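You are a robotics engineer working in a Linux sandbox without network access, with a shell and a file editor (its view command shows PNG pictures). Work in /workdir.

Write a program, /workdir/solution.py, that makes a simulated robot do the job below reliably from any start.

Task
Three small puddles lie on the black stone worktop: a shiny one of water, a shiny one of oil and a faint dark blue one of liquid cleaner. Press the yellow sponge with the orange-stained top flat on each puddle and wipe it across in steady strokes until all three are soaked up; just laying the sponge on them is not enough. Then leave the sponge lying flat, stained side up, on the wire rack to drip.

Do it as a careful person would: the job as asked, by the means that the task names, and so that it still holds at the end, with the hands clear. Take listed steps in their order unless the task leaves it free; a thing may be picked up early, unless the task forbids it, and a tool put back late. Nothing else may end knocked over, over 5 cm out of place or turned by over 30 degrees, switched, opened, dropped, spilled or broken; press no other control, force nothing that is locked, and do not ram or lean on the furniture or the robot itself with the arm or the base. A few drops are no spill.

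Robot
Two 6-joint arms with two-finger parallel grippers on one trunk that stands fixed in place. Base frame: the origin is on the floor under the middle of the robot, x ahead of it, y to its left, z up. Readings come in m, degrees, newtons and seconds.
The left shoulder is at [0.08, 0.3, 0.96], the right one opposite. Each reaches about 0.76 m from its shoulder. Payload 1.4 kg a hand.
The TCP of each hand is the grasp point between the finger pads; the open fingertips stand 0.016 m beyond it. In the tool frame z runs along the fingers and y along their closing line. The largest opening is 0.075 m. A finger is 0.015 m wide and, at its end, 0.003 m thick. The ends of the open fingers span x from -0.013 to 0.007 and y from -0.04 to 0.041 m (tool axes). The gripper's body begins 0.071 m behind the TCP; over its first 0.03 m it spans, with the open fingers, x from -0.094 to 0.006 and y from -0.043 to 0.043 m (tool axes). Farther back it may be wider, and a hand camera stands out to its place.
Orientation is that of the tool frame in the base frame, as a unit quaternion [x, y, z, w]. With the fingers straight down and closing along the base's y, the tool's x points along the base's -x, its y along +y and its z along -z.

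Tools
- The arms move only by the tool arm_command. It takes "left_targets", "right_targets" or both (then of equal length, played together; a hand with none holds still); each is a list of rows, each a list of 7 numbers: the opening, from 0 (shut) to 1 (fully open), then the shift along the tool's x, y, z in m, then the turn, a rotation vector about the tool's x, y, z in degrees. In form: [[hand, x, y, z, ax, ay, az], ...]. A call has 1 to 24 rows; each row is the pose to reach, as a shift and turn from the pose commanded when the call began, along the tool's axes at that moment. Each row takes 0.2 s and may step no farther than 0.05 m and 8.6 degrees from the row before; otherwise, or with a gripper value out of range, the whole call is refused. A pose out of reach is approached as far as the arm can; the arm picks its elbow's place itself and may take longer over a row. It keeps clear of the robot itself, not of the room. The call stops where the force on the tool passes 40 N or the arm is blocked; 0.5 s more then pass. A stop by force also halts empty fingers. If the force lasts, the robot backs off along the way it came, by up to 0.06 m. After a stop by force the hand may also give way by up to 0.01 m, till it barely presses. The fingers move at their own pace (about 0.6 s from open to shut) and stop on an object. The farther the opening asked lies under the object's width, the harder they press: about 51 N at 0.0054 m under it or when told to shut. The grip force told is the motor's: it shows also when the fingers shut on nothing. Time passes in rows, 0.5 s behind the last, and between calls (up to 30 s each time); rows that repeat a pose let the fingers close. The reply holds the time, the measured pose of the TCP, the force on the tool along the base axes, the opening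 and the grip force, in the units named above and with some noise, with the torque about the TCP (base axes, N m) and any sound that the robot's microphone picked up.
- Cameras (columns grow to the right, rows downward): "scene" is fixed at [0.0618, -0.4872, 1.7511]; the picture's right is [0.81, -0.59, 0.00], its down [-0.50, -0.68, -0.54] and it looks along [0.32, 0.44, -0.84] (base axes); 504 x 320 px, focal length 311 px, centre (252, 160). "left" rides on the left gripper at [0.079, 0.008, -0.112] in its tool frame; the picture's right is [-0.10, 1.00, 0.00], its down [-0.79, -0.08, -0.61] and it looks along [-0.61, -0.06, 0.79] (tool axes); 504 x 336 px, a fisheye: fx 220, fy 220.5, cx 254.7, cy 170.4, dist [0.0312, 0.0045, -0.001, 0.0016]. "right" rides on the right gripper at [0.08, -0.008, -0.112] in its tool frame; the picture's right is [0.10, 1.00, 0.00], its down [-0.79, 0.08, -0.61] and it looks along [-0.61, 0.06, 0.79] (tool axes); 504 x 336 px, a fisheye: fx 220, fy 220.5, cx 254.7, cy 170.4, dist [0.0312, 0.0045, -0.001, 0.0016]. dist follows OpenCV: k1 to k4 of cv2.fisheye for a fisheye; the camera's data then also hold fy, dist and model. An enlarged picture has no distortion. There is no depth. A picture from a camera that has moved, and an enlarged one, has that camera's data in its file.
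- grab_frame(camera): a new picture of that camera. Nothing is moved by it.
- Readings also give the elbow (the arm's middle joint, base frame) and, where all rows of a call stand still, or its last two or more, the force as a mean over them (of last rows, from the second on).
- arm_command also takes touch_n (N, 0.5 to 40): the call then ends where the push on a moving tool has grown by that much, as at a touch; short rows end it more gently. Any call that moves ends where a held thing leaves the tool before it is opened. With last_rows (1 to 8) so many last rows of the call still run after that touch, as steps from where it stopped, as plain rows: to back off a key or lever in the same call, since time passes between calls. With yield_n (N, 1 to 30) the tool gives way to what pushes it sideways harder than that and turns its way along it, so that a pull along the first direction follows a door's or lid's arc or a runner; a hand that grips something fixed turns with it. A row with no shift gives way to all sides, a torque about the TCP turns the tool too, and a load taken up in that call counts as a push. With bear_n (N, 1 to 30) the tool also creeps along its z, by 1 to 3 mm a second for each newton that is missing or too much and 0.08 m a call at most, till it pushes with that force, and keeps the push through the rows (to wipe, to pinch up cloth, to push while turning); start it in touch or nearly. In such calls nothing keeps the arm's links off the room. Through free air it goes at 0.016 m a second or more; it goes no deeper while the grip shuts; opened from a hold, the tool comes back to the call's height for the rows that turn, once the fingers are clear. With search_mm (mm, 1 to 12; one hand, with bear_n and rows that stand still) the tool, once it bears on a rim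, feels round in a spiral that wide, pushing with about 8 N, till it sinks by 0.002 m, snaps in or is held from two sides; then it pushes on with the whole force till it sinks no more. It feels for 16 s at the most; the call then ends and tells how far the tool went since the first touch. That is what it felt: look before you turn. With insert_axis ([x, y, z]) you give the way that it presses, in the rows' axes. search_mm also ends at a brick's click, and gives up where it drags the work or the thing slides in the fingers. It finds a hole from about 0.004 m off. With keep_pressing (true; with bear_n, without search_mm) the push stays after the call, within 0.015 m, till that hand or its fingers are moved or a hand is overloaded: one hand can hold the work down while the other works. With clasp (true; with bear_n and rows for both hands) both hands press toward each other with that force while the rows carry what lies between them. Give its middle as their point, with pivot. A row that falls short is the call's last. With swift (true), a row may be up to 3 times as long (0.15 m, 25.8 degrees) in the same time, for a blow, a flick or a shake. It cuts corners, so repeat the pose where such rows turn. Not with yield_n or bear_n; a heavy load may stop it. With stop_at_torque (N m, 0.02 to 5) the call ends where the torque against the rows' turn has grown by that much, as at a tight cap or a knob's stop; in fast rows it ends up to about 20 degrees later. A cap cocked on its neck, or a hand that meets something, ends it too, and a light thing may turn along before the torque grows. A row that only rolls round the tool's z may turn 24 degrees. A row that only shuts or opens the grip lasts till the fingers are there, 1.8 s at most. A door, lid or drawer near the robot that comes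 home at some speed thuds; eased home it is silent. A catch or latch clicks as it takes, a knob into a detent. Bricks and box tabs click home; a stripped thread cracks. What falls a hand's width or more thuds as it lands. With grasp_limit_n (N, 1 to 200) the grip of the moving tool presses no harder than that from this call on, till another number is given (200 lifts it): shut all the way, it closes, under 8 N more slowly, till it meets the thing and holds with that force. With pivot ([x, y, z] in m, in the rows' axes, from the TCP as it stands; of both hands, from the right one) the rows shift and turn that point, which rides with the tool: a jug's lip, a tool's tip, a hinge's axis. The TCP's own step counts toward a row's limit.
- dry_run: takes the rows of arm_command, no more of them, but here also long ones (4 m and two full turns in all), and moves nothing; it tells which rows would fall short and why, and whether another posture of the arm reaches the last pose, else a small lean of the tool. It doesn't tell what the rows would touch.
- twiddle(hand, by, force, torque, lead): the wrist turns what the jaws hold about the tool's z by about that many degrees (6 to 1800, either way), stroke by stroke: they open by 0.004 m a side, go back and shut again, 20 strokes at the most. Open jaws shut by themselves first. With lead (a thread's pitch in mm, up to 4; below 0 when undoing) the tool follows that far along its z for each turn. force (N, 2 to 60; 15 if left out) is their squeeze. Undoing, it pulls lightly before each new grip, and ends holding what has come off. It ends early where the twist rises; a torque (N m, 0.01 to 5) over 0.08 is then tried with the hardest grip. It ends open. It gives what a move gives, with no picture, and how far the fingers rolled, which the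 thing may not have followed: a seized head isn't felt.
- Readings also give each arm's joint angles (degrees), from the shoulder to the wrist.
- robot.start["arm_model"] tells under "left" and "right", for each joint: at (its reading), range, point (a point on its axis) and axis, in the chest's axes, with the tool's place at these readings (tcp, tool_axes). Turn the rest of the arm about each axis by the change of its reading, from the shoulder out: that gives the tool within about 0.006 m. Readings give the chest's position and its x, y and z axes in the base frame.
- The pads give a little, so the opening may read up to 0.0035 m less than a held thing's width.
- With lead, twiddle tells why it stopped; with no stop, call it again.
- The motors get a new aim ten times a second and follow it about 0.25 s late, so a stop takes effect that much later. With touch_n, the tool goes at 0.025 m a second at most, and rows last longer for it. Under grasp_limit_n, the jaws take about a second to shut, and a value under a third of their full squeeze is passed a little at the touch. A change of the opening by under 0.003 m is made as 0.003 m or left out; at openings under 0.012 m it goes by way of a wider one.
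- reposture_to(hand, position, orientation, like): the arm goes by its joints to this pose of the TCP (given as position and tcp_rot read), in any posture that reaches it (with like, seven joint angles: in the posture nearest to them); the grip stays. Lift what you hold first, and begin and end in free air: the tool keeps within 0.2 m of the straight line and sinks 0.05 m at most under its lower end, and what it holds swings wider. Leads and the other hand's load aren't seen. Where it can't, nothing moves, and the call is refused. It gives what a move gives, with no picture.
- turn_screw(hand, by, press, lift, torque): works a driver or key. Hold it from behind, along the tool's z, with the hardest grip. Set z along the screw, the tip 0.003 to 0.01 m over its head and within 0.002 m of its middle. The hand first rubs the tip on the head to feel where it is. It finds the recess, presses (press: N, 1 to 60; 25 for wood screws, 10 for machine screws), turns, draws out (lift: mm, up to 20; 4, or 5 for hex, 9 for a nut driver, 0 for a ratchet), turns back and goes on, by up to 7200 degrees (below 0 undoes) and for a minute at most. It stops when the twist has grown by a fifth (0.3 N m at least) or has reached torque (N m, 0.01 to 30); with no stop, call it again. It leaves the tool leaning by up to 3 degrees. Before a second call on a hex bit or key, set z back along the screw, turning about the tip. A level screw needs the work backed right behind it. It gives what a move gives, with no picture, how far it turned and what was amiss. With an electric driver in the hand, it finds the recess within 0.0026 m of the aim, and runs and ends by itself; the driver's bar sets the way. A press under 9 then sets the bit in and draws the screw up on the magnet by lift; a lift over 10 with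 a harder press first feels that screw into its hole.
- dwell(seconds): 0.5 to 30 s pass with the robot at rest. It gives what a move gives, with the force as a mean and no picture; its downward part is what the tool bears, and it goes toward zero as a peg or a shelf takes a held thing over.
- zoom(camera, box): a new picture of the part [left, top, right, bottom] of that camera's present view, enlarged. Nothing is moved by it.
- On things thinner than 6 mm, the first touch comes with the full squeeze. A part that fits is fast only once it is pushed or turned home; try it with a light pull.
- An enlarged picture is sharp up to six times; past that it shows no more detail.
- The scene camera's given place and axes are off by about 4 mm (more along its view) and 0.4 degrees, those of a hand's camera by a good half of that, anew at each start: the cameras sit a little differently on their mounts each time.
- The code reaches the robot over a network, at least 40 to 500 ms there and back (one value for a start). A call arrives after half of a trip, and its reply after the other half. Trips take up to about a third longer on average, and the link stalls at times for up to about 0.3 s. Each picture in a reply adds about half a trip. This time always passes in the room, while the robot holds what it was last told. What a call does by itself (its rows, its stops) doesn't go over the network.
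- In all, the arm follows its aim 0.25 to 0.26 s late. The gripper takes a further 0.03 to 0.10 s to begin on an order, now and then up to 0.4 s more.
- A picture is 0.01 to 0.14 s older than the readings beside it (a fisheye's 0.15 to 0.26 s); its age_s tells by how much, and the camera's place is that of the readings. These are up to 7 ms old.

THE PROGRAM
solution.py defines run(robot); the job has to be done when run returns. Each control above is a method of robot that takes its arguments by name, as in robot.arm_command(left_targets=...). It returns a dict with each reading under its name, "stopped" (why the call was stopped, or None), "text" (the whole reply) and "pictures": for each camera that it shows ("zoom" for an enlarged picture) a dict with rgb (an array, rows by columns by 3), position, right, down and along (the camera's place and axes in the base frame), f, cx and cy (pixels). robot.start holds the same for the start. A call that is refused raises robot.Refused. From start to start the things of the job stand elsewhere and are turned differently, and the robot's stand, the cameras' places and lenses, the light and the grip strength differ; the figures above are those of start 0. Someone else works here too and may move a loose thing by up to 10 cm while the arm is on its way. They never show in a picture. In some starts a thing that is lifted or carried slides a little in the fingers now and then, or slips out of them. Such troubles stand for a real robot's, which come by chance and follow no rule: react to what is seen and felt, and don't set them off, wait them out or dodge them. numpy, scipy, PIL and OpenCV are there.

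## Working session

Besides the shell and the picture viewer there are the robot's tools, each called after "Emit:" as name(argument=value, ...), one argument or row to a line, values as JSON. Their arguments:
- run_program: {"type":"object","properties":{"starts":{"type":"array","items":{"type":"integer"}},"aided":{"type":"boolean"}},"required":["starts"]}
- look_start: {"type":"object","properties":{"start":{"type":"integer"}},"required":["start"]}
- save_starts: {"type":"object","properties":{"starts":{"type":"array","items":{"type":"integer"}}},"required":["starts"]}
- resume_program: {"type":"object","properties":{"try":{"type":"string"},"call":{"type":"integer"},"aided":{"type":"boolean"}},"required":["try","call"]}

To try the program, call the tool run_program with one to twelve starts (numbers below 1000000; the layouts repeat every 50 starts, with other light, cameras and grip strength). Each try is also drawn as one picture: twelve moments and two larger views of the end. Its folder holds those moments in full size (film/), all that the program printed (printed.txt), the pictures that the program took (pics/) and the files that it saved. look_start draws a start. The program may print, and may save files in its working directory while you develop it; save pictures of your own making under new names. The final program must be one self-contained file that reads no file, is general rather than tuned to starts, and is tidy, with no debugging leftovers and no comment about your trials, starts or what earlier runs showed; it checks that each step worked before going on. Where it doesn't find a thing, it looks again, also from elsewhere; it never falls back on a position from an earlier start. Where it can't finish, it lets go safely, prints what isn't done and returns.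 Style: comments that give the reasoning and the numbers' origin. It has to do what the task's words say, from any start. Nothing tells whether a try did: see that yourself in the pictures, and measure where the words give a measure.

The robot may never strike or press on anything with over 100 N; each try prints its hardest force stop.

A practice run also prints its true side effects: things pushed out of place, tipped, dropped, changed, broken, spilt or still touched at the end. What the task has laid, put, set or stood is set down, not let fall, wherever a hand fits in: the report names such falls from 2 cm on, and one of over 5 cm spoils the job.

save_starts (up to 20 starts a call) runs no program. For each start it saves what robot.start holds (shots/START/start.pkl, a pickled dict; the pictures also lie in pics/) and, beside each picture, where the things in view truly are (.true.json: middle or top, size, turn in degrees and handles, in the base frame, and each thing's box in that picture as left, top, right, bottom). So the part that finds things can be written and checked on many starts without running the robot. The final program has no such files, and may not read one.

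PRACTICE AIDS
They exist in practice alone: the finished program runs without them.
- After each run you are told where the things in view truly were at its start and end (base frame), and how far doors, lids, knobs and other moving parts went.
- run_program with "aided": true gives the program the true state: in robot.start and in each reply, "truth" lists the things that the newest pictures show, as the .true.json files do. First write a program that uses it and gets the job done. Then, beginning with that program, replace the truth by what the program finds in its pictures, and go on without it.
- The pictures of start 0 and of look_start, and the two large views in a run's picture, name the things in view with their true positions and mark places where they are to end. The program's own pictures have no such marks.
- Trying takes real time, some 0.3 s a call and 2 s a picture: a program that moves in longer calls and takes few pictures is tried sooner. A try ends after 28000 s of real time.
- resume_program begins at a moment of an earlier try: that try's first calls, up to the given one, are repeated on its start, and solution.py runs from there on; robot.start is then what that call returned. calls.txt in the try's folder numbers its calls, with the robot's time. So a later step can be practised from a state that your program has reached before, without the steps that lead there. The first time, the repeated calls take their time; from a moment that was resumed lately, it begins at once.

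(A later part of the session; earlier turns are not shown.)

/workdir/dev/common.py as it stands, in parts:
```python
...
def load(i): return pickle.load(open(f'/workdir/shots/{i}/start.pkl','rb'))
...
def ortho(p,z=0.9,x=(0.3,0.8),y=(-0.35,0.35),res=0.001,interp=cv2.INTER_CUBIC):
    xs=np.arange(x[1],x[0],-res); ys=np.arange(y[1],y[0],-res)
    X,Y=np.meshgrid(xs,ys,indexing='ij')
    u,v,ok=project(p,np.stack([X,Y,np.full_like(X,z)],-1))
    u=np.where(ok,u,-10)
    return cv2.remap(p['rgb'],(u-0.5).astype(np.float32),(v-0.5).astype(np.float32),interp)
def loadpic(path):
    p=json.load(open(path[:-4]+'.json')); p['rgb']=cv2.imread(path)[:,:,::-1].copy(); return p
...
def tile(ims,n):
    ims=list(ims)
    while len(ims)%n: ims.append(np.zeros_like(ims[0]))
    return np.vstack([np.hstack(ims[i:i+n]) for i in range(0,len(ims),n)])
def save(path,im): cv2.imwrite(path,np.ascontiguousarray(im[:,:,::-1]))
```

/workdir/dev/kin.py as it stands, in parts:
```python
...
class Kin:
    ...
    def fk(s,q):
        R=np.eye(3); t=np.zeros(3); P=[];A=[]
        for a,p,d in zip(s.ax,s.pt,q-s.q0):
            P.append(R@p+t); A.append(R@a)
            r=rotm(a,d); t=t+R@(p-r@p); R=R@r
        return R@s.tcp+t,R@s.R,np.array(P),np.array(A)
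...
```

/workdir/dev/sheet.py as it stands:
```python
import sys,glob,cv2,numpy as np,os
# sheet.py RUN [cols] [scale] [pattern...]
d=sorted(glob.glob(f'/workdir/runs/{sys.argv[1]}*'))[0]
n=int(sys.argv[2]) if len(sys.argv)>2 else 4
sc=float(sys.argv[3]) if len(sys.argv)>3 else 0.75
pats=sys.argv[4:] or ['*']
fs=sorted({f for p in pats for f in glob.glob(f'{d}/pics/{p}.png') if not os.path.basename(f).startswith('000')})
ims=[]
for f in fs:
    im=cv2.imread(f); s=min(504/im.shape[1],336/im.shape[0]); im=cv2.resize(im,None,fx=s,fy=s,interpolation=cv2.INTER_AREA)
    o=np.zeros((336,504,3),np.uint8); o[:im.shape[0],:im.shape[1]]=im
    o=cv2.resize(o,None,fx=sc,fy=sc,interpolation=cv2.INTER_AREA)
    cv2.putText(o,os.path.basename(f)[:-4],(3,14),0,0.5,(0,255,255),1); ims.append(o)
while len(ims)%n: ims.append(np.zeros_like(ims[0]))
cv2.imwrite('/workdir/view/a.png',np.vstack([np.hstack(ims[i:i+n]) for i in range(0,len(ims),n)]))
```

```bash
cd /workdir; cut -c1-150 runs/007_start10/printed.txt | head -32; python3 dev/sheet.py 007 4 0.8
```

```text
go         t=2.1 p=[ 0.3571 -0.3008  1.0582] tilt=19.3 head=20.1 lean=-0.0 F=[-4.6 -1.3 -5.9] M=[-0.01, 0.01, 0.09] w=0.0751 gf=0.0 q=[-1.1, 0.2, 0.0,
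go         t=5.1 p=[ 0.5631 -0.0733  0.9726] tilt=32.3 head=-4.8 lean=-1.2 F=[6.4 2.8 0.5] M=[-0.05, 0.12, 0.06] w=0.0751 gf=0.0 q=[27.4, 59.8, 0.0, 1
go         t=5.9 p=[ 0.5717 -0.0652  0.9961] tilt=36.5 head=-5.0 lean=1.6 F=[-3.7 -2.3  0.4] M=[0.08, -0.06, 0.1] w=0.0751 gf=0.2 q=[27.7, 58.7, 0.0, 
go         t=8.2 p=[ 0.5778 -0.0491  0.9155] tilt=34.2 head=-7.1 lean=-0.6 F=[9.2 5.7 5.2] M=[-0.09, 0.1, -0.07] w=0.0751 gf=0.1 q=[29.4, 59.0, 0.0, 3
grip       t=12.3 p=[ 0.5764 -0.0518  0.9144] tilt=34.3 head=-7.5 lean=-1.4 F=[-0.8  0.2  0.4] M=[-0.07, -0.01, 0.04] w=0.0273 gf=6.4 q=[29.5, 58.7, 0
grip       t=13.9 p=[ 0.5764 -0.0517  0.9144] tilt=34.3 head=-7.5 lean=-1.4 F=[-1.4 -0.5  1.1] M=[-0.06, 0.04, 0.0] w=0.0273 gf=6.3 q=[29.5, 58.7, 0.0
grip       t=15.4 p=[ 0.5764 -0.0517  0.9144] tilt=34.3 head=-7.5 lean=-1.4 F=[-0.9  0.   1.3] M=[-0.03, 0.04, 0.04] w=0.0273 gf=6.3 q=[29.5, 58.7, 0.
   truth [0.573, -0.048, 0.933] -10.5 0.966 [0.914, 0.913, 0.915, 0.913] rel [-0.0034  0.0037  0.0186]
go         t=16.6 p=[ 0.5741 -0.0537  0.9308] tilt=33.4 head=-7.6 lean=-2.2 F=[2.7 0.4 0. ] M=[-0.11, 0.05, 0.0] w=0.027 gf=6.1 q=[29.4, 65.1, 0.0, 18
go         t=18.2 p=[ 0.4932 -0.1652  0.9377] tilt=35.5 head=-0.1 lean=0.8 F=[ 2.6  2.1 -1.6] M=[0.02, -0.06, -0.07] w=0.027 gf=6.3 q=[19.6, 19.1, 0.0
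go         t=19.1 p=[ 0.4858 -0.1714  0.9282] tilt=34.0 head=0.4 lean=-0.2 F=[-2.1 -1.  -2.9] M=[0.01, 0.02, -0.03] w=0.027 gf=6.6 q=[19.2, 19.0, 0.0,
bear       t=21.7 p=[ 0.4891 -0.171   0.9141] tilt=35.3 head=0.3 lean=0.3 F=[0.  0.8 1.1] M=[-0.01, 0.07, 0.0] w=0.027 gf=6.2 q=[19.1, 19.4, 0.0, 101.
   truth [0.486, -0.168, 0.934] -2.4 0.967 [0.917, 0.914, 0.952, 0.955] rel [-0.0031  0.003   0.0199]
wipe       t=23.6 p=[ 0.4451 -0.1684  0.9129] tilt=38.1 head=0.3 lean=1.0 F=[5.  0.9 1.3] M=[-0.02, 0.06, 0.05] w=0.027 gf=6.2 q=[22.0, 9.3, 0.0, 115.
   truth [0.443, -0.168, 0.934] -1.8 0.968 [0.919, 0.95, 0.949, 0.916] rel [-0.0021  0.0004  0.0211]
go         t=24.7 p=[ 0.4306 -0.1736  0.9256] tilt=34.1 head=0.3 lean=-0.6 F=[-0.6 -1.8 -3.1] M=[0.02, -0.1, 0.03] w=0.027 gf=6.5 q=[22.1, 8.1, 0.0, 1
go         t=26.3 p=[ 0.4232 -0.2973  0.9549] tilt=36.0 head=-0.1 lean=0.8 F=[ 2.  -0.1 -0.5] M=[-0.02, -0.11, -0.03] w=0.027 gf=6.2 q=[0.2, -2.2, 0.0
go         t=28.2 p=[ 0.4264 -0.1315  0.9455] tilt=35.3 head=0.4 lean=0.2 F=[-4.7 -4.6 -2.5] M=[0.05, -0.05, 0.08] w=0.027 gf=6.2 q=[28.7, 9.4, 0.0, 1
go         t=29.2 p=[ 0.431  -0.1288  0.9322] tilt=34.8 head=-0.0 lean=-0.1 F=[-1.5 -1.2  0.6] M=[-0.02, 0.06, 0.11] w=0.027 gf=6.4 q=[28.8, 11.6, 0.0
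bear       t=31.8 p=[ 0.431  -0.1291  0.9131] tilt=34.9 head=-0.2 lean=-0.3 F=[0.  1.2 4.6] M=[-0.04, 0.08, -0.01] w=0.0273 gf=6.2 q=[28.9, 12.8, 0.0,
   truth [0.428, -0.127, 0.933] -3.1 0.966 [0.915, 0.913, 0.951, 0.954] rel [-0.003   0.0021  0.0199]
wipe       t=33.7 p=[ 0.4598 -0.1278  0.9132] tilt=30.1 head=1.3 lean=-1.1 F=[-12.9  -2.2   3.5] M=[0.05, -0.44, -0.1] w=0.0273 gf=6.4 q=[26.2, 21.3, 
   truth [0.457, -0.123, 0.934] -1.2 0.968 [0.95, 0.95, 0.917, 0.918] rel [-0.0028  0.0048  0.0208]
go         t=34.9 p=[ 0.4833 -0.1277  0.9317] tilt=34.2 head=-0.1 lean=0.0 F=[-4.3 -0.8 -3.4] M=[0.12, -0.09, -0.05] w=0.027 gf=6.5 q=[25.2, 21.9, 0.0
go         t=36.9 p=[ 0.4247 -0.3008  0.9519] tilt=35.2 head=-0.2 lean=-0.4 F=[5.  1.2 1.8] M=[0.03, 0.07, -0.08] w=0.027 gf=5.9 q=[0.1, -1.0, 0.0, 11
go         t=39.4 p=[ 0.4864 -0.0427  0.947 ] tilt=35.4 head=0.3 lean=0.3 F=[-8.4 -6.8 -4. ] M=[0.07, -0.04, 0.06] w=0.027 gf=6.0 q=[35.0, 31.4, 0.0, 
go         t=40.4 p=[ 0.4912 -0.0386  0.934 ] tilt=35.4 head=-0.0 lean=0.4 F=[-1.9 -1.8  1.9] M=[-0.06, 0.1, 0.06] w=0.027 gf=6.6 q=[35.1, 33.1, 0.0, 
bear       t=43.0 p=[ 0.4911 -0.0391  0.9137] tilt=35.5 head=-0.1 lean=-0.1 F=[-1.1 -1.   3.5] M=[0.03, -0.04, -0.03] w=0.0273 gf=6.6 q=[35.2, 33.8, 0
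   truth [0.488, -0.036, 0.934] -3.0 0.967 [0.916, 0.913, 0.951, 0.914] rel [-0.0031  0.0031  0.0203]
wipe       t=45.1 p=[ 0.4515 -0.0342  0.9136] tilt=39.8 head=-1.3 lean=1.9 F=[6.7 3.8 2.7] M=[-0.06, 0.04, 0.06] w=0.027 gf=6.4 q=[39.4, 24.5, 0.0, 95
   truth [0.448, -0.033, 0.934] -3.5 0.969 [0.921, 0.949, 0.947, 0.917] rel [-0.0035  0.0012  0.0204]
go         t=46.2 p=[ 0.4327 -0.0424  0.9198] tilt=34.5 head=-0.5 lean=-1.3 F=[-2.1 -2.9 -2.9] M=[0.01, -0.12, 0.01] w=0.027 gf=6.9 q=[39.7, 24.4, 0.0
```

View /workdir/view/a.png

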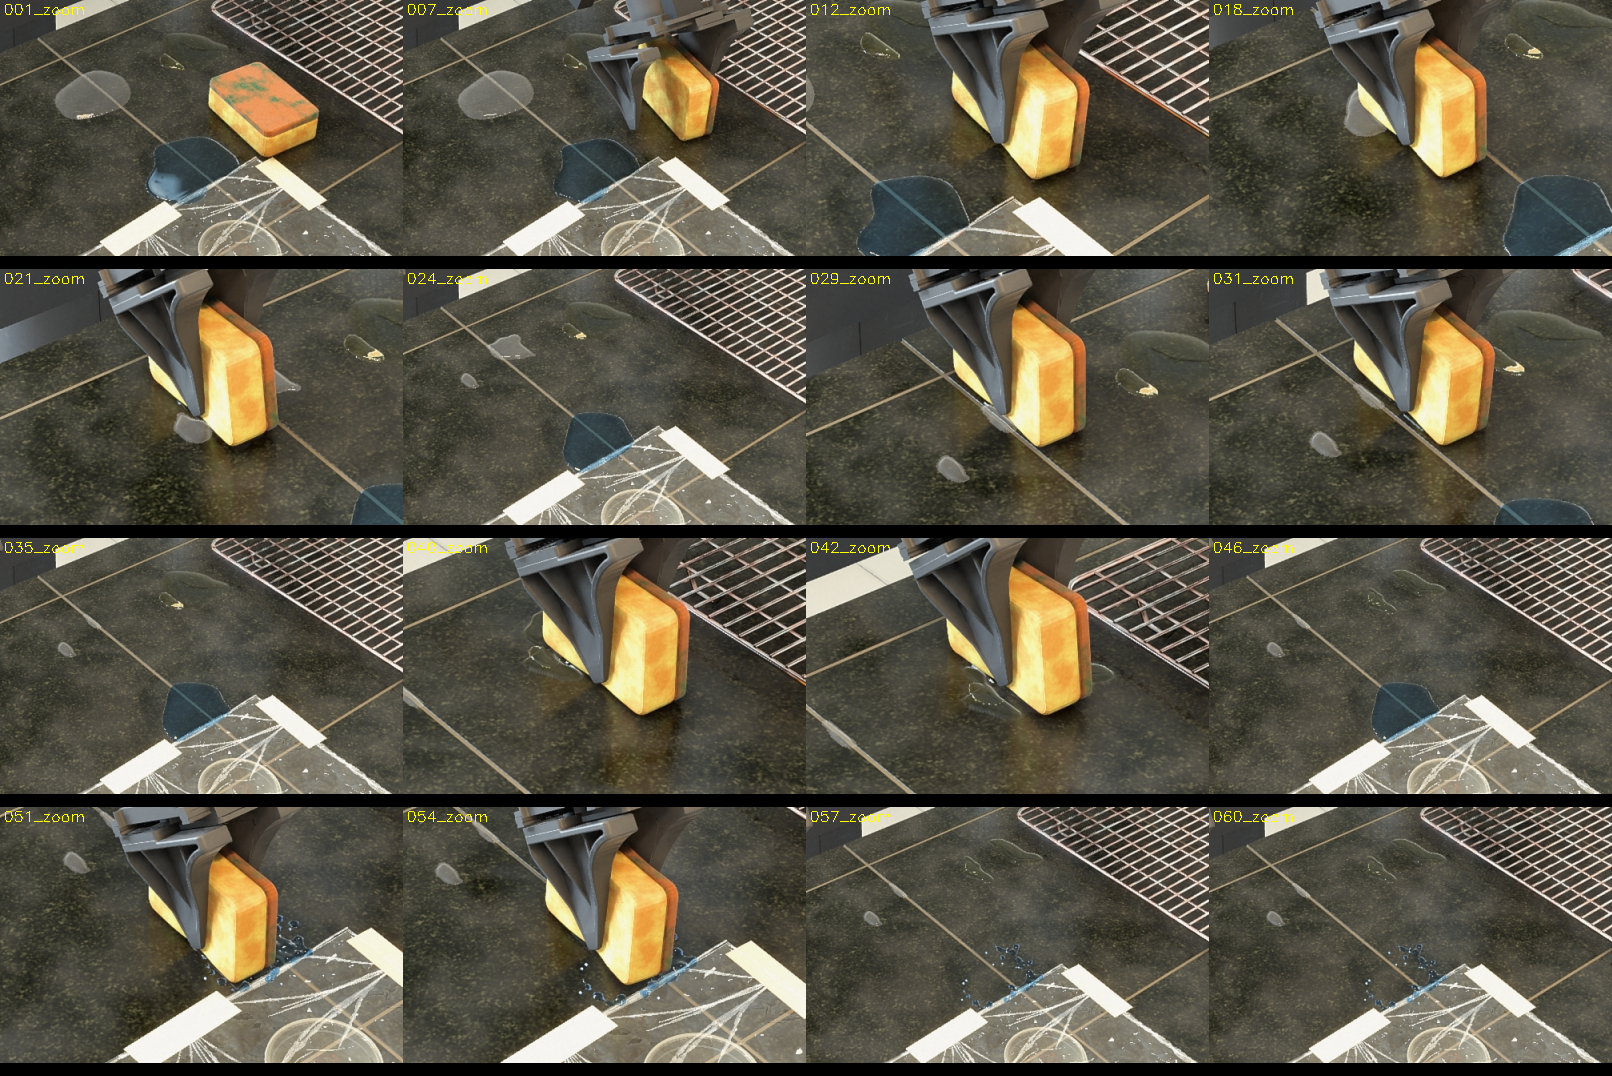

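```bash
cd /workdir/dev; mkdir -p parts; cat > parts/a_base.py <<'EOF'
import numpy as np
import cv2
from scipy import ndimage
from scipy.optimize import least_squares
from scipy.spatial.transform import Rotation

TABLE = 0.900
OPENING = 0.075
UP = np.array([0.0, 0.0, 1.0])


def turn(axis, degrees):
    return Rotation.from_euler(axis, degrees, degrees=True).as_matrix()


def tool_rotation(heading, tilt, lean=0.0):
    return turn("z", heading) @ turn("x", lean) @ turn("y", -tilt) @ np.diag([-1.0, 1.0, -1.0])


def unit(heading):
    return np.array([np.cos(np.radians(heading)), np.sin(np.radians(heading)), 0.0])


def angle_between(a, b):
    return np.degrees(Rotation.from_matrix(a.T @ b).magnitude())


class Linkage:
    def __init__(self, start, hand):
        model = start["arm_model"][hand]
        point = np.array(model["point"]) + start["chest position"]
        axis = np.array(model["axis"])
        self.range = np.array(model["range"])
        self.base = point[0]
        self.shoulder_out = np.linalg.norm((point[1] - point[0])[:2])
        self.shoulder_z = point[1][2]
        upper, fore = point[3] - point[1], point[4] - point[3]
        self.upper, self.fore = np.linalg.norm(upper), np.linalg.norm(fore)
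        self.elbow_zero = model["at"][3] - np.degrees(np.arccos(upper @ fore / self.upper / self.fore))
        wrist = point[6] + axis[6] * ((point[5] - point[6]) @ axis[6])
        self.wrist_link = np.linalg.norm(wrist - point[4])
        self.wrist_in_tool = np.array(model["tool_axes"]) @ (wrist - model["tcp"] - start["chest position"])

    def solve(self, pos, rot):
        wrist = pos + rot @ self.wrist_in_tool
        out = (wrist - self.base) * [1, 1, 0]
        radius = np.linalg.norm(out)
        out /= radius
        side = np.cross(UP, out)
        z = rot[:, 2]
        yaw = np.arcsin(np.clip(z @ side, -1, 1))
        pitch = np.arctan2(z @ out, -z[2])
        r = radius - self.wrist_link * np.sin(pitch) - self.shoulder_out
        h = wrist[2] + self.wrist_link * np.cos(pitch) - self.shoulder_z
        span = np.hypot(r, h)
        bend = np.arccos(np.clip((span**2 - self.upper**2 - self.fore**2) / (2 * self.upper * self.fore), -1, 1))
        shoulder = np.arctan2(r, h) - np.arctan2(self.fore * np.sin(bend), self.upper + self.fore * np.cos(bend))
        level = side - z * (z @ side)
        roll = np.arctan2(np.cross(level, rot[:, 1]) @ z, level @ rot[:, 1])
        shoulder, elbow = np.degrees(shoulder), np.degrees(bend) + self.elbow_zero
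        return self.upper + self.fore - span, np.array([shoulder, elbow, 180 - np.degrees(pitch) - shoulder - elbow, 90 - np.degrees(yaw), np.degrees(roll)])

    def spare(self, pos, rot):
        """Reach left over at this pose (m); a degree from a joint's limit counts as 2 mm."""
        slack, joints = self.solve(pos, rot)
        low, high = self.range[[1, 4, 5, 6]].T
        joints = joints[[0, 2, 3, 4]]
        return min(slack, 0.002 * np.min(np.minimum(joints - low, high - joints)))


class Arm:
    def __init__(self, robot, hand):
        self.robot, self.hand = robot, hand
        self.linkage = Linkage(robot.start, hand)
        self.outward = 1 if hand == "left" else -1
        self.read(robot.start)
        self.opening = float(np.clip(self.width / OPENING, 0, 1))
        self.resync()

    def read(self, reply):
        self.reply = reply
        self.pos = np.array(reply[self.hand + "_position"])
        self.rot = Rotation.from_quat(reply[self.hand + "_tcp_rot"]).as_matrix()
        self.force = np.array(reply[self.hand + "_wrist_force"])
        self.width = reply[self.hand + "_grip_width"]
        self.grip_force = reply[self.hand + "_gripper_force"]

    def resync(self):
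        self.aim_pos, self.aim_rot = self.pos.copy(), self.rot.copy()

    def follow(self, poses, speed=0.2, settle=0, **options):
        steps = []
        pos0, rot0 = self.aim_pos, self.aim_rot
        for pos, rot in poses:
            spin = Rotation.from_matrix(rot0.T @ rot).as_rotvec()
            n = int(np.ceil(max(np.linalg.norm(pos - pos0) / (0.2 * speed), np.degrees(np.linalg.norm(spin)) / 7, 1e-6)))
            steps += [(pos0 + (pos - pos0) * k / n, rot0 @ Rotation.from_rotvec(spin * k / n).as_matrix()) for k in range(1, n + 1)]
            pos0, rot0 = pos, rot
        steps += [(pos0, rot0)] * settle
        for first in range(0, len(steps), 24):
            chunk = steps[first:first + 24]
            rows = [[self.opening, *(self.aim_rot.T @ (pos - self.aim_pos)).tolist(),
                     *Rotation.from_matrix(self.aim_rot.T @ rot).as_rotvec(degrees=True).tolist()] for pos, rot in chunk]
            self.read(self.robot.arm_command(**{self.hand + "_targets": rows}, **options))
            self.aim_pos, self.aim_rot = chunk[-1]
            show(self)  # DEV
            if self.reply["stopped"]:
                self.resync()
                return False
        return True

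    def move(self, pos, rot=None, **options):
        return self.follow([(np.asarray(pos, float), self.aim_rot if rot is None else rot)], **options)

    def set_opening(self, opening, rows=1, **options):
        self.opening = opening
        return self.follow([], settle=rows, **options)

    def bearing(self, pos):
        d = pos - self.linkage.base
        return np.degrees(np.arctan2(d[1], d[0]))

    def drawn_in(self, bearing):
        return (self.linkage.base * [1, 1, 0] + 0.28 * unit(bearing) + 1.04 * UP), tool_rotation(bearing, 12)

    def swing_to(self, bearing):
        now = self.bearing(self.aim_pos)
        n = 1 + int(abs(bearing - now) / 25)
        return self.follow([self.drawn_in(b) for b in np.linspace(now, bearing, n + 1)], speed=0.22)


def project(picture, points):
    d = np.asarray(points, float) - picture["position"]
    x, y, z = d @ picture["right"], d @ picture["down"], d @ picture["along"]
    if picture.get("model") == "fisheye":
        r = np.hypot(x, y) + 1e-12
        theta = np.arctan2(r, z)
        scale = theta * (1 + sum(k * theta ** (2 * i + 2) for i, k in enumerate(picture["dist"]))) / r
    else:
        scale = 1 / np.maximum(z, 1e-3)
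    return np.stack([picture["cx"] + picture["f"] * x * scale, picture["cy"] + picture.get("fy", picture["f"]) * y * scale], -1)
EOF
cat > parts/dev.py <<'EOF'
def show(s,tag=''):
    z=s.rot[:,2]; y=s.rot[:,1]; r=s.reply
    dv=Rotation.from_matrix(s.rot@s.aim_rot.T).as_rotvec(degrees=True)
    print(f"  {s.hand[0]} t={r['clock']:.1f} p={np.round(s.pos,3).tolist()} off={np.round(1000*(s.pos-s.aim_pos)).astype(int).tolist()} rot={np.round(dv).astype(int).tolist()} tilt={np.degrees(np.arccos(-z[2])):.0f} hd={np.degrees(np.arctan2(-y[0],y[1])):.0f} F={s.force.tolist()} w={s.width} gf={s.grip_force}"+(f" STOP {r['stopped']}" if r['stopped'] else ''))
def tr(r,name='sponge'):
    for t in r.get('truth',[]):
        if t['name']==name and 'centre' in t: return t
def true_pose(t):
    c=np.array(t['corners'])[:,:2]; e=c[0]-c[1]; f=c[1]-c[2]
    if np.linalg.norm(f)>np.linalg.norm(e): e=f
    h=np.degrees(np.arctan2(e[1],e[0])); h=(h+60)%180-60
    return np.array(t['centre']),h
def zoom_at(robot,c,half,hz=0.0):
    sc=robot.start['pictures']['scene']
    uv=project(sc,[np.array(c)+[a*half,b*half,d*hz] for a in(-1,1) for b in(-1,1) for d in (-1,1)])
    box=[int(max(0,uv[:,0].min())),int(max(0,uv[:,1].min())),int(min(504,uv[:,0].max())),int(min(320,uv[:,1].max()))]
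    if box[2]-box[0]<10 or box[3]-box[1]<10: return {}
    return robot.zoom(camera='scene',box=box)
def peek(robot,a,half=0.07,c=None):
    r=zoom_at(robot,a.pos if c is None else c,half,0.02); t=tr(r)
    if t: print('     truth',t['centre'],round(true_pose(t)[1],1),t['top_z'],[c[2] for c in t['corners']],'rel',np.round(np.array(t['centre'])-a.pos,4))
    return r
EOF
cat > t_ik.py <<'EOF'
from common import load
exec(open('parts/a_base.py').read())
import kin
for i in [0,3]:
  s=load(i)
  for h in ['right','left']:
    L=Linkage(s,h); k=kin.Kin(s,h)
    print(h,L.shoulder_out,L.upper,L.fore,L.elbow_zero,L.wrist_link,L.wrist_in_tool)
    for q in [[20,40,60,30,110,25],[-10,10,100,60,60,-70]]:
        p,R,_,_=k.fk(np.radians(q)); print(q,np.round(L.solve(p,R)[1],1),round(L.solve(p,R)[0],3))
EOF
python3 t_ik.py
cat > e4.py <<'EOF'
def run(robot):
    r=Arm(robot,'right'); l=Arm(robot,'left')
    for a in (r,l):
        a.move([a.pos[0],a.pos[1],max(a.pos[2],0.98)]); a.opening=0.0
        a.swing_to(70*a.outward)
    robot.grab_frame(camera='scene')
    for x in (0.47,0.65):
        for y in (-0.26,-0.08,0.10):
            zoom_at(robot,(x,y,0.9),0.09)
    r.swing_to(0)
    for p,h,t in [((0.40,-0.22,1.04),10,12),((0.42,-0.06,1.05),25,15),((0.52,-0.14,1.05),20,35)]:
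        print(r.linkage.spare(np.array(p),tool_rotation(h,t)))
        r.move(p,tool_rotation(h,t),settle=2)
        robot.grab_frame(camera='right')
    r.swing_to(-20)
    l.swing_to(-20)
    p=(0.38,0.08,1.05); print(l.linkage.spare(np.array(p),tool_rotation(-40,15)))
    l.move(p,tool_rotation(-40,15),settle=2)
    robot.grab_frame(camera='left')
EOF
cat parts/a_base.py parts/dev.py e4.py > ../solution.py
```

```text
right 0.020041955992367636 0.26396819884220907 0.2522880496575294 13.757837130882493 0.07398501927084841 [-4.39852320e-02  2.08111530e-05 -1.66297763e-01]
[20, 40, 60, 30, 110, 25] [ 40.  60.  30. 110.  25.] 0.041
[-10, 10, 100, 60, 60, -70] [ 10. 100.  60.  60. -70.] 0.139
left 0.020000249998437525 0.26403495980646213 0.252230965585116 13.755777975655292 0.07408726060611227 [-4.40239664e-02  6.37817468e-06 -1.66216605e-01]
[20, 40, 60, 30, 110, 25] [ 40.  60.  30.  70. -25.] 0.041
[-10, 10, 100, 60, 60, -70] [ 10. 100.  60. 120.  70.] 0.139
right 0.020000249998437525 0.26403505449087633 0.2523259400061754 13.746389149857649 0.07395617996147807 [-4.40232679e-02  1.69151674e-05 -1.66373976e-01]
[20, 40, 60, 30, 110, 25] [ 40.  60.  30. 110.  25.] 0.041
[-10, 10, 100, 60, 60, -70] [ 10. 100.  60.  60. -70.] 0.139
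left 0.020000249998437525 0.26394607403786097 0.25220900063241203 13.774118795726636 0.07406179529753704 [-4.40714304e-02  4.52715830e-05 -1.66264234e-01]
[20, 40, 60, 30, 110, 25] [ 40.  60.  30.  70. -25.] 0.041
[-10, 10, 100, 60, 60, -70] [ 10. 100.  60. 120.  70.] 0.139
```

Emit:
run_program(
  starts=[0,4,5,16],
)

```text
start 0: the program ran to its end; ended at 36 s after 22 calls; force stops 0; side effects: none; picture: runs/008_start0/film.png
truly, at the start (base frame, m): sponge middle [0.587, -0.041, 0.917]; drying rack top [0.593, 0.171, 0.918], turned 179.0 degrees; drying rack middle [0.593, 0.171, 0.909], turned 179.0 degrees
truly, at the end (base frame, m): sponge middle [0.587, -0.041, 0.917]; drying rack top [0.593, 0.171, 0.918], turned 179.0 degrees; drying rack middle [0.593, 0.171, 0.909], turned 179.0 degrees; top left island unit drawer middle [0.567, -0.04, 0.769], slid to 0.0 (shut 0.0, open 0.475); middle island unit drawer middle [0.567, -0.65, 0.768], slid to 0.0 (shut 0.0, open 0.475)
truly, parts that move: top left island unit drawer slides from 0 (shut) to 475 (open) mm: 0 at the start, 0 to 0 on the way, 0 at the end; second left island unit drawer slides from 0 (shut) to 475 (open) mm: 0 at the start, 0 to 0 on the way, 0 at the end; middle island unit drawer slides from 0 (shut) to 475 (open) mm: 0 at the start, 0 to 0 on the way, 0 at the end
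  r t=1.0 p=[0.239, -0.462, 1.034] off=[0, 0, 0] rot=[0, 0, 0] tilt=1 hd=-0 F=[-0.8, 1.2, -0.1] w=0.075 gf=0.0
  r t=4.1 p=[0.155, -0.564, 1.04] off=[0, -1, 0] rot=[0, 0, 0] tilt=12 hd=-70 F=[3.4, -5.4, 2.9] w=0.0 gf=37.0
  l t=5.3 p=[0.306, 0.3, 1.033] off=[0, 0, 0] rot=[0, 0, 0] tilt=0 hd=-1 F=[0.2, 0.2, 0.4] w=0.075 gf=0.1
  l t=9.1 p=[0.156, 0.563, 1.04] off=[1, 0, 0] rot=[0, 0, 0] tilt=12 hd=70 F=[-0.4, -3.3, -3.3] w=0.0 gf=38.7
  r t=17.2 p=[0.34, -0.3, 1.039] off=[0, 0, -1] rot=[0, 0, 0] tilt=12 hd=-0 F=[-5.5, -0.4, -5.0] w=0.0 gf=37.0
0.013886520387773401
  r t=19.1 p=[0.398, -0.22, 1.041] off=[-2, 0, 1] rot=[0, 0, 0] tilt=12 hd=10 F=[-4.2, -1.1, -2.6] w=0.0 gf=37.1
-0.021429730923874617
  r t=21.7 p=[0.426, -0.085, 1.05] off=[6, -25, 0] rot=[2, -3, -3] tilt=18 hd=22 F=[0.9, 0.5, 0.0] w=0.0 gf=36.9
0.03583441158197903
  r t=24.5 p=[0.511, -0.175, 1.041] off=[-9, -35, -9] rot=[0, 1, -3] tilt=34 hd=17 F=[-0.9, -0.6, -0.8] w=0.0 gf=36.7
  r t=28.4 p=[0.299, -0.421, 1.035] off=[-24, -25, -5] rot=[0, 1, -3] tilt=11 hd=-23 F=[-3.1, 2.0, -3.9] w=0.0 gf=37.4
  l t=32.7 p=[0.322, 0.205, 1.041] off=[-1, 0, 1] rot=[0, 0, 0] tilt=12 hd=-20 F=[-2.4, 2.3, -2.3] w=0.0 gf=38.0
0.008536231800718042
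  l t=34.8 p=[0.38, 0.082, 1.052] off=[-1, 2, 2] rot=[0, -1, 0] tilt=16 hd=-40 F=[-3.9, 2.7, -4.0] w=0.0 gf=38.0

start 4: the program ran to its end; ended at 35 s after 22 calls; force stops 0; side effects: none; picture: runs/008_start4/film.png
truly, at the start (base frame, m): sponge middle [0.647, -0.081, 0.917]; drying rack top [0.65, 0.11, 0.918], turned 0.0 degrees; drying rack middle [0.65, 0.11, 0.909], turned 0.0 degrees; top left island unit drawer middle [0.617, -0.09, 0.769], slid to 0.0 (shut 0.0, open 0.475)
truly, at the end (base frame, m): sponge middle [0.647, -0.081, 0.917]; drying rack top [0.65, 0.11, 0.918], turned 0.0 degrees; drying rack middle [0.65, 0.11, 0.909], turned 0.0 degrees; top left island unit drawer middle [0.617, -0.09, 0.769], slid to 0.0 (shut 0.0, open 0.475)
truly, parts that move: top left island unit drawer slides from 0 (shut) to 475 (open) mm: 0 at the start, 0 to 0 on the way, 0 at the end; second left island unit drawer slides from 0 (shut) to 475 (open) mm: 0 at the start, 0 to 0 on the way, 0 at the end
  r t=1.3 p=[0.305, -0.3, 0.975] off=[0, 1, -5] rot=[0, 1, 0] tilt=1 hd=1 F=[-1.0, -0.4, -2.1] w=0.075 gf=0.0
  r t=5.0 p=[0.155, -0.56, 1.038] off=[-1, 3, -2] rot=[0, 0, 0] tilt=12 hd=-70 F=[0.7, 2.3, -2.5] w=0.0 gf=45.1
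  l t=6.5 p=[0.394, 0.303, 0.974] off=[-1, 0, -6] rot=[0, 1, 0] tilt=1 hd=-0 F=[-3.3, 0.0, -3.3] w=0.075 gf=0.0
  l t=10.3 p=[0.153, 0.559, 1.039] off=[-2, -4, -1] rot=[0, 0, 0] tilt=12 hd=70 F=[-2.2, -3.6, -5.1] w=0.0 gf=45.3
  r t=17.9 p=[0.337, -0.298, 1.037] off=[-3, 2, -3] rot=[0, 0, 0] tilt=12 hd=0 F=[-1.9, -0.4, -2.7] w=0.0 gf=45.3
0.013862828808077609
  r t=19.8 p=[0.399, -0.22, 1.038] off=[-1, 1, -2] rot=[1, 0, 0] tilt=12 hd=10 F=[-4.9, -0.9, -3.2] w=0.0 gf=45.8
-0.02197473346049648
  r t=22.0 p=[0.414, -0.1, 1.05] off=[-6, -40, 0] rot=[0, 0, -3] tilt=15 hd=22 F=[-7.3, -5.4, -5.9] w=0.0 gf=45.0
0.03575502005293174
  r t=24.7 p=[0.513, -0.188, 1.04] off=[-7, -48, -10] rot=[0, 1, -4] tilt=34 hd=16 F=[4.1, 1.0, 1.5] w=0.0 gf=45.2
  r t=28.3 p=[0.296, -0.427, 1.038] off=[-27, -31, -2] rot=[0, 1, -4] tilt=12 hd=-24 F=[-1.8, 1.5, -3.2] w=0.0 gf=45.1
  l t=32.6 p=[0.322, 0.206, 1.041] off=[-2, 2, 1] rot=[0, 0, 0] tilt=12 hd=-20 F=[-1.6, 1.5, -2.0] w=0.0 gf=45.0
0.00855851602766478
  l t=34.7 p=[0.381, 0.084, 1.047] off=[1, 4, -3] rot=[0, 0, 1] tilt=15 hd=-39 F=[-4.4, 2.9, -4.4] w=0.0 gf=44.9

start 5: the program ran to its end; ended at 31 s after 22 calls; force stops 0; side effects: none; picture: runs/008_start5/film.png
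truly, at the start (base frame, m): sponge middle [0.653, -0.09, 0.917]; drying rack top [0.65, 0.11, 0.918], turned 0.0 degrees; drying rack middle [0.65, 0.11, 0.909], turned 0.0 degrees; top left island unit drawer middle [0.617, -0.09, 0.769], slid to 0.0 (shut 0.0, open 0.475)
truly, at the end (base frame, m): sponge middle [0.653, -0.09, 0.917]; drying rack top [0.65, 0.11, 0.918], turned 0.0 degrees; drying rack middle [0.65, 0.11, 0.909], turned 0.0 degrees; top left island unit drawer middle [0.617, -0.09, 0.769], slid to 0.0 (shut 0.0, open 0.475)
truly, parts that move: top left island unit drawer slides from 0 (shut) to 475 (open) mm: 0 at the start, 0 to 0 on the way, 0 at the end; second left island unit drawer slides from 0 (shut) to 475 (open) mm: 0 at the start, 0 to 0 on the way, 0 at the end
  r t=1.2 p=[0.306, -0.3, 0.977] off=[-1, 0, -3] rot=[0, 1, 0] tilt=1 hd=-0 F=[-1.2, 0.0, -2.7] w=0.075 gf=0.0
  r t=4.7 p=[0.156, -0.562, 1.039] off=[1, 1, -1] rot=[0, 0, 0] tilt=12 hd=-70 F=[-1.6, 4.6, -3.5] w=0.0 gf=36.0
  l t=6.1 p=[0.398, 0.299, 0.976] off=[-1, 0, -4] rot=[0, 1, 0] tilt=1 hd=-1 F=[-4.2, 1.1, -2.9] w=0.075 gf=0.0
  l t=9.6 p=[0.156, 0.562, 1.039] off=[0, -2, -1] rot=[0, 0, 0] tilt=12 hd=70 F=[0.6, -1.3, -1.4] w=0.0 gf=39.8
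  r t=15.2 p=[0.338, -0.3, 1.039] off=[-2, 0, -1] rot=[0, 0, 0] tilt=12 hd=-0 F=[-5.7, -0.2, -4.3] w=0.0 gf=35.5
0.01386581459373383
  r t=16.9 p=[0.398, -0.222, 1.04] off=[-2, -2, 0] rot=[0, 0, 0] tilt=12 hd=10 F=[-4.8, -1.4, -3.0] w=0.0 gf=35.2
-0.02142607957224385
  r t=18.9 p=[0.414, -0.093, 1.048] off=[-6, -33, -2] rot=[0, 0, -3] tilt=15 hd=22 F=[-4.0, -3.0, -3.5] w=0.0 gf=36.1
0.03583672863100945
  r t=21.2 p=[0.51, -0.179, 1.04] off=[-10, -39, -10] rot=[-1, 1, -3] tilt=34 hd=17 F=[3.7, 0.9, 2.4] w=0.0 gf=35.0
  r t=24.4 p=[0.3, -0.421, 1.036] off=[-23, -26, -4] rot=[0, 1, -3] tilt=12 hd=-23 F=[-0.5, 1.4, -0.8] w=0.0 gf=35.7
  l t=28.5 p=[0.32, 0.208, 1.039] off=[-3, 3, -1] rot=[0, 0, 1] tilt=12 hd=-19 F=[-3.6, 0.9, -1.7] w=0.0 gf=39.9
0.008472058706843826
  l t=30.6 p=[0.378, 0.082, 1.054] off=[-2, 3, 4] rot=[0, -1, 1] tilt=15 hd=-39 F=[-4.3, 3.6, -3.4] w=0.0 gf=40.0

start 16: the program ran to its end; ended at 29 s after 22 calls; force stops 0; side effects: none; picture: runs/008_start16/film.png
truly, at the start (base frame, m): sponge middle [0.652, -0.085, 0.917]; drying rack top [0.65, 0.11, 0.918], turned 0.0 degrees; drying rack middle [0.65, 0.11, 0.909], turned 0.0 degrees; top left island unit drawer middle [0.617, -0.09, 0.769], slid to 0.0 (shut 0.0, open 0.475)
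truly, at the end (base frame, m): sponge middle [0.652, -0.085, 0.917]; drying rack top [0.65, 0.11, 0.918], turned 0.0 degrees; drying rack middle [0.65, 0.11, 0.909], turned 0.0 degrees; top left island unit drawer middle [0.617, -0.09, 0.769], slid to 0.0 (shut 0.0, open 0.475)
truly, parts that move: top left island unit drawer slides from 0 (shut) to 475 (open) mm: 0 at the start, 0 to 0 on the way, 0 at the end; second left island unit drawer slides from 0 (shut) to 475 (open) mm: 0 at the start, 0 to 0 on the way, 0 at the end
  r t=1.2 p=[0.302, -0.298, 0.976] off=[-3, 0, -4] rot=[0, 1, 0] tilt=1 hd=0 F=[-0.8, -0.1, -3.2] w=0.075 gf=0.0
  r t=4.6 p=[0.156, -0.562, 1.039] off=[0, 1, -1] rot=[0, 0, 0] tilt=12 hd=-70 F=[-0.5, 3.7, -2.5] w=0.0 gf=38.8
  l t=6.0 p=[0.391, 0.297, 0.977] off=[-3, 0, -3] rot=[0, 1, 0] tilt=2 hd=-1 F=[-6.0, -0.7, -4.6] w=0.075 gf=0.0
  l t=9.4 p=[0.157, 0.563, 1.041] off=[1, 0, 1] rot=[0, 0, 0] tilt=12 hd=70 F=[-1.9, -5.2, -4.4] w=0.0 gf=40.7
  r t=14.0 p=[0.338, -0.3, 1.039] off=[-2, 0, -1] rot=[0, 0, 0] tilt=12 hd=-0 F=[-6.2, 0.9, -4.9] w=0.0 gf=39.5
0.013868766419455853
  r t=15.6 p=[0.397, -0.22, 1.04] off=[-3, 0, 0] rot=[0, 0, 0] tilt=12 hd=10 F=[-4.7, -1.5, -3.0] w=0.0 gf=39.7
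-0.021406218644902622
  r t=17.5 p=[0.411, -0.092, 1.05] off=[-9, -32, 0] rot=[0, 0, -2] tilt=15 hd=23 F=[-4.4, -1.8, -2.1] w=0.0 gf=39.0
0.035940893465222556
  r t=19.5 p=[0.51, -0.177, 1.044] off=[-10, -37, -6] rot=[-1, 1, -3] tilt=34 hd=17 F=[4.9, 1.3, 2.6] w=0.0 gf=39.2
  r t=22.5 p=[0.3, -0.422, 1.038] off=[-23, -26, -2] rot=[0, 1, -3] tilt=11 hd=-23 F=[-2.4, 2.4, -4.9] w=0.0 gf=39.4
  l t=26.5 p=[0.324, 0.204, 1.041] off=[0, -1, 1] rot=[0, 0, 0] tilt=12 hd=-20 F=[-3.5, 2.2, -2.4] w=0.0 gf=40.6
0.00860643803969765
  l t=28.4 p=[0.38, 0.084, 1.052] off=[0, 4, 2] rot=[0, 0, 1] tilt=15 hd=-39 F=[-0.6, 0.5, -0.7] w=0.0 gf=41.0
```

```bash
cd /workdir/dev; cat > v1.py <<'EOF'
from common import *
import glob,sys
def mosaic(ps,**kw):
    acc=0;w=0
    for p in ps:
        q=dict(p); q['rgb']=np.dstack([p['rgb'],np.full(p['rgb'].shape[:2],255,np.uint8)])
        o=ortho(q,**kw).astype(np.float32); m=(o[...,3]>=255)*1.0
        acc=acc+o[...,:3]*m[...,None]; w=w+m
    return acc/np.maximum(w,1)[...,None]
if __name__=='__main__':
    rows=[]
    for d in sorted(glob.glob('../runs/008*')):
        kw=dict(x=(0.36,0.74),y=(-0.28,0.10),res=0.001)
        ims=[mosaic([loadpic(f) for f in sorted(glob.glob(d+'/pics/*zoom.png'))],**kw)]
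        fs=sorted(glob.glob(d+'/pics/*right.png'))[1:]+sorted(glob.glob(d+'/pics/*left.png'))[1:]
        ims+=[ortho(loadpic(f),**kw) for f in (fs[0],fs[1],fs[3])]
        rows+= [np.clip(i*1.8,0,255).astype(np.uint8) for i in ims]
    save('../view/a.png',tile(rows,4))
EOF
python3 v1.py
```

```text
(no output)
```

View /workdir/view/a.png

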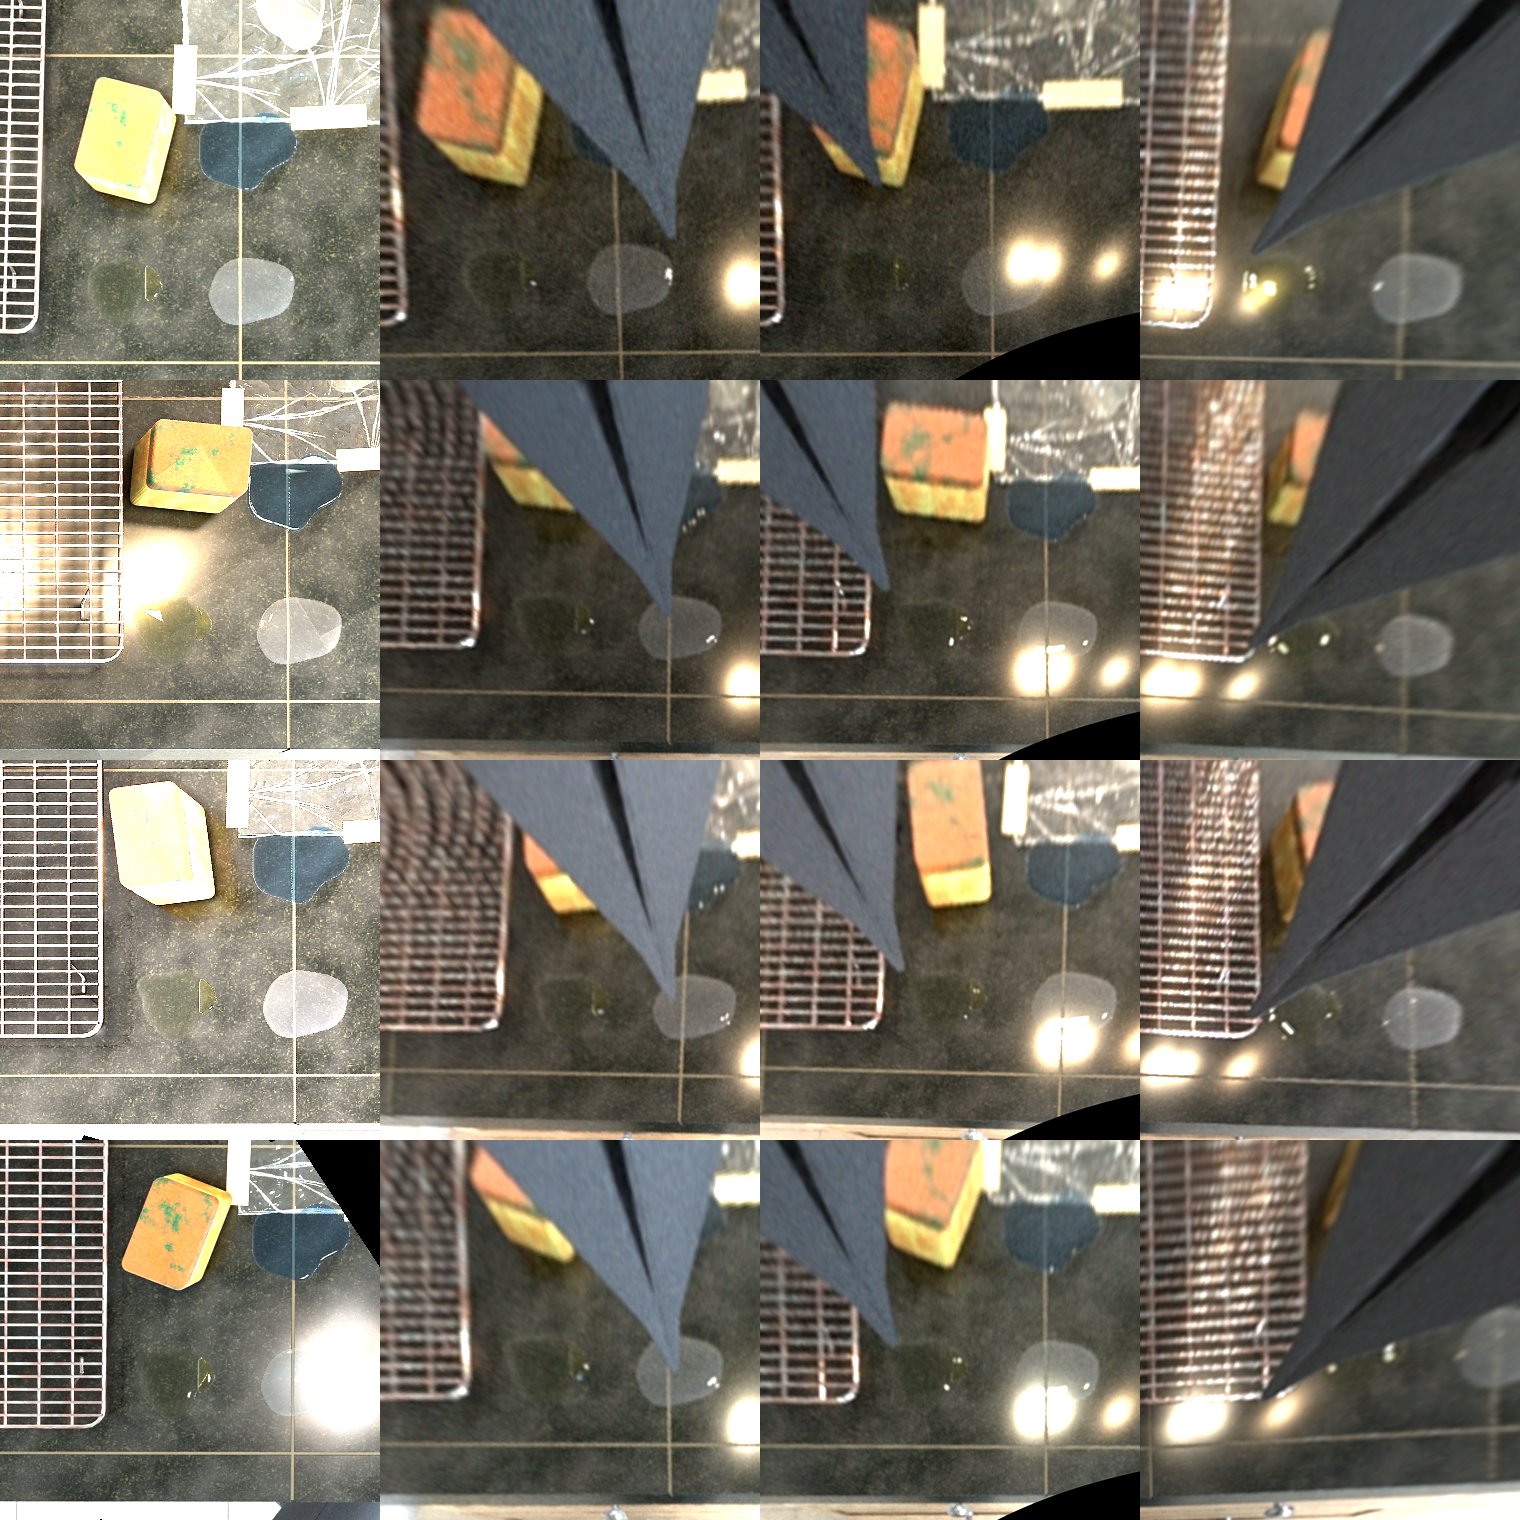

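```bash
cd /workdir/dev; cat > e5.py <<'EOF'
def run(robot):
    a=Arm(robot,'right')
    c,h=true_pose(tr(robot.start)); T=42; R=tool_rotation(h,T)
    V=lambda:zoom_at(robot,(0.52,-0.085,0.9),0.135)
    V()
    a.opening=1.0
    a.swing_to(0)
    g=np.array([c[0],c[1]+0.003,0.926])
    a.move(g-0.07*R[:,2],R,settle=1)
    robot.grab_frame(camera='right')
    a.move(g,speed=0.06,settle=1)
    a.set_opening(0.0,8,grasp_limit_n=12)
    a.set_opening(0.0,4)
    peek(robot,a)
    a.move(a.aim_pos+[0,0,0.025],speed=0.08)
    R=tool_rotation(0,T)
    def wipe(x0,x1,ys,n,speed=0.05):
        a.move([x0,ys[0],0.95],R,speed=0.15)
        a.move([x0,ys[0],0.93],R,speed=0.06)
        o=dict(bear_n=n,insert_axis=(R.T@-UP).tolist())
        a.follow([],settle=5,**o)
        peek(robot,a)
        for i,y in enumerate(ys):
            a.follow([(np.array([x0,y,0.93]),R),(np.array([x1,y,0.93]),R)],speed=speed,**o)
            if i==1: peek(robot,a)
            a.follow([(np.array([x0,y,0.93]),R)],speed=speed,**o)
            if i==1: peek(robot,a)
        a.move(a.aim_pos+[0,0,0.04],speed=0.08,settle=1); a.resync()
        a.move([0.42,-0.32,0.95],R)
        V()
    wipe(0.39,0.50,[-0.18,-0.152,-0.125],3)
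    wipe(0.39,0.50,[-0.055,-0.03,-0.005],3)
    wipe(0.51,0.615,[-0.18,-0.147,-0.115],3)
    for p in [(0.455,-0.15),(0.455,-0.02),(0.595,-0.148)]:
        zoom_at(robot,(*p,0.9),0.065)
EOF
cat parts/a_base.py parts/dev.py e5.py > ../solution.py
```

```text
(no output)
```

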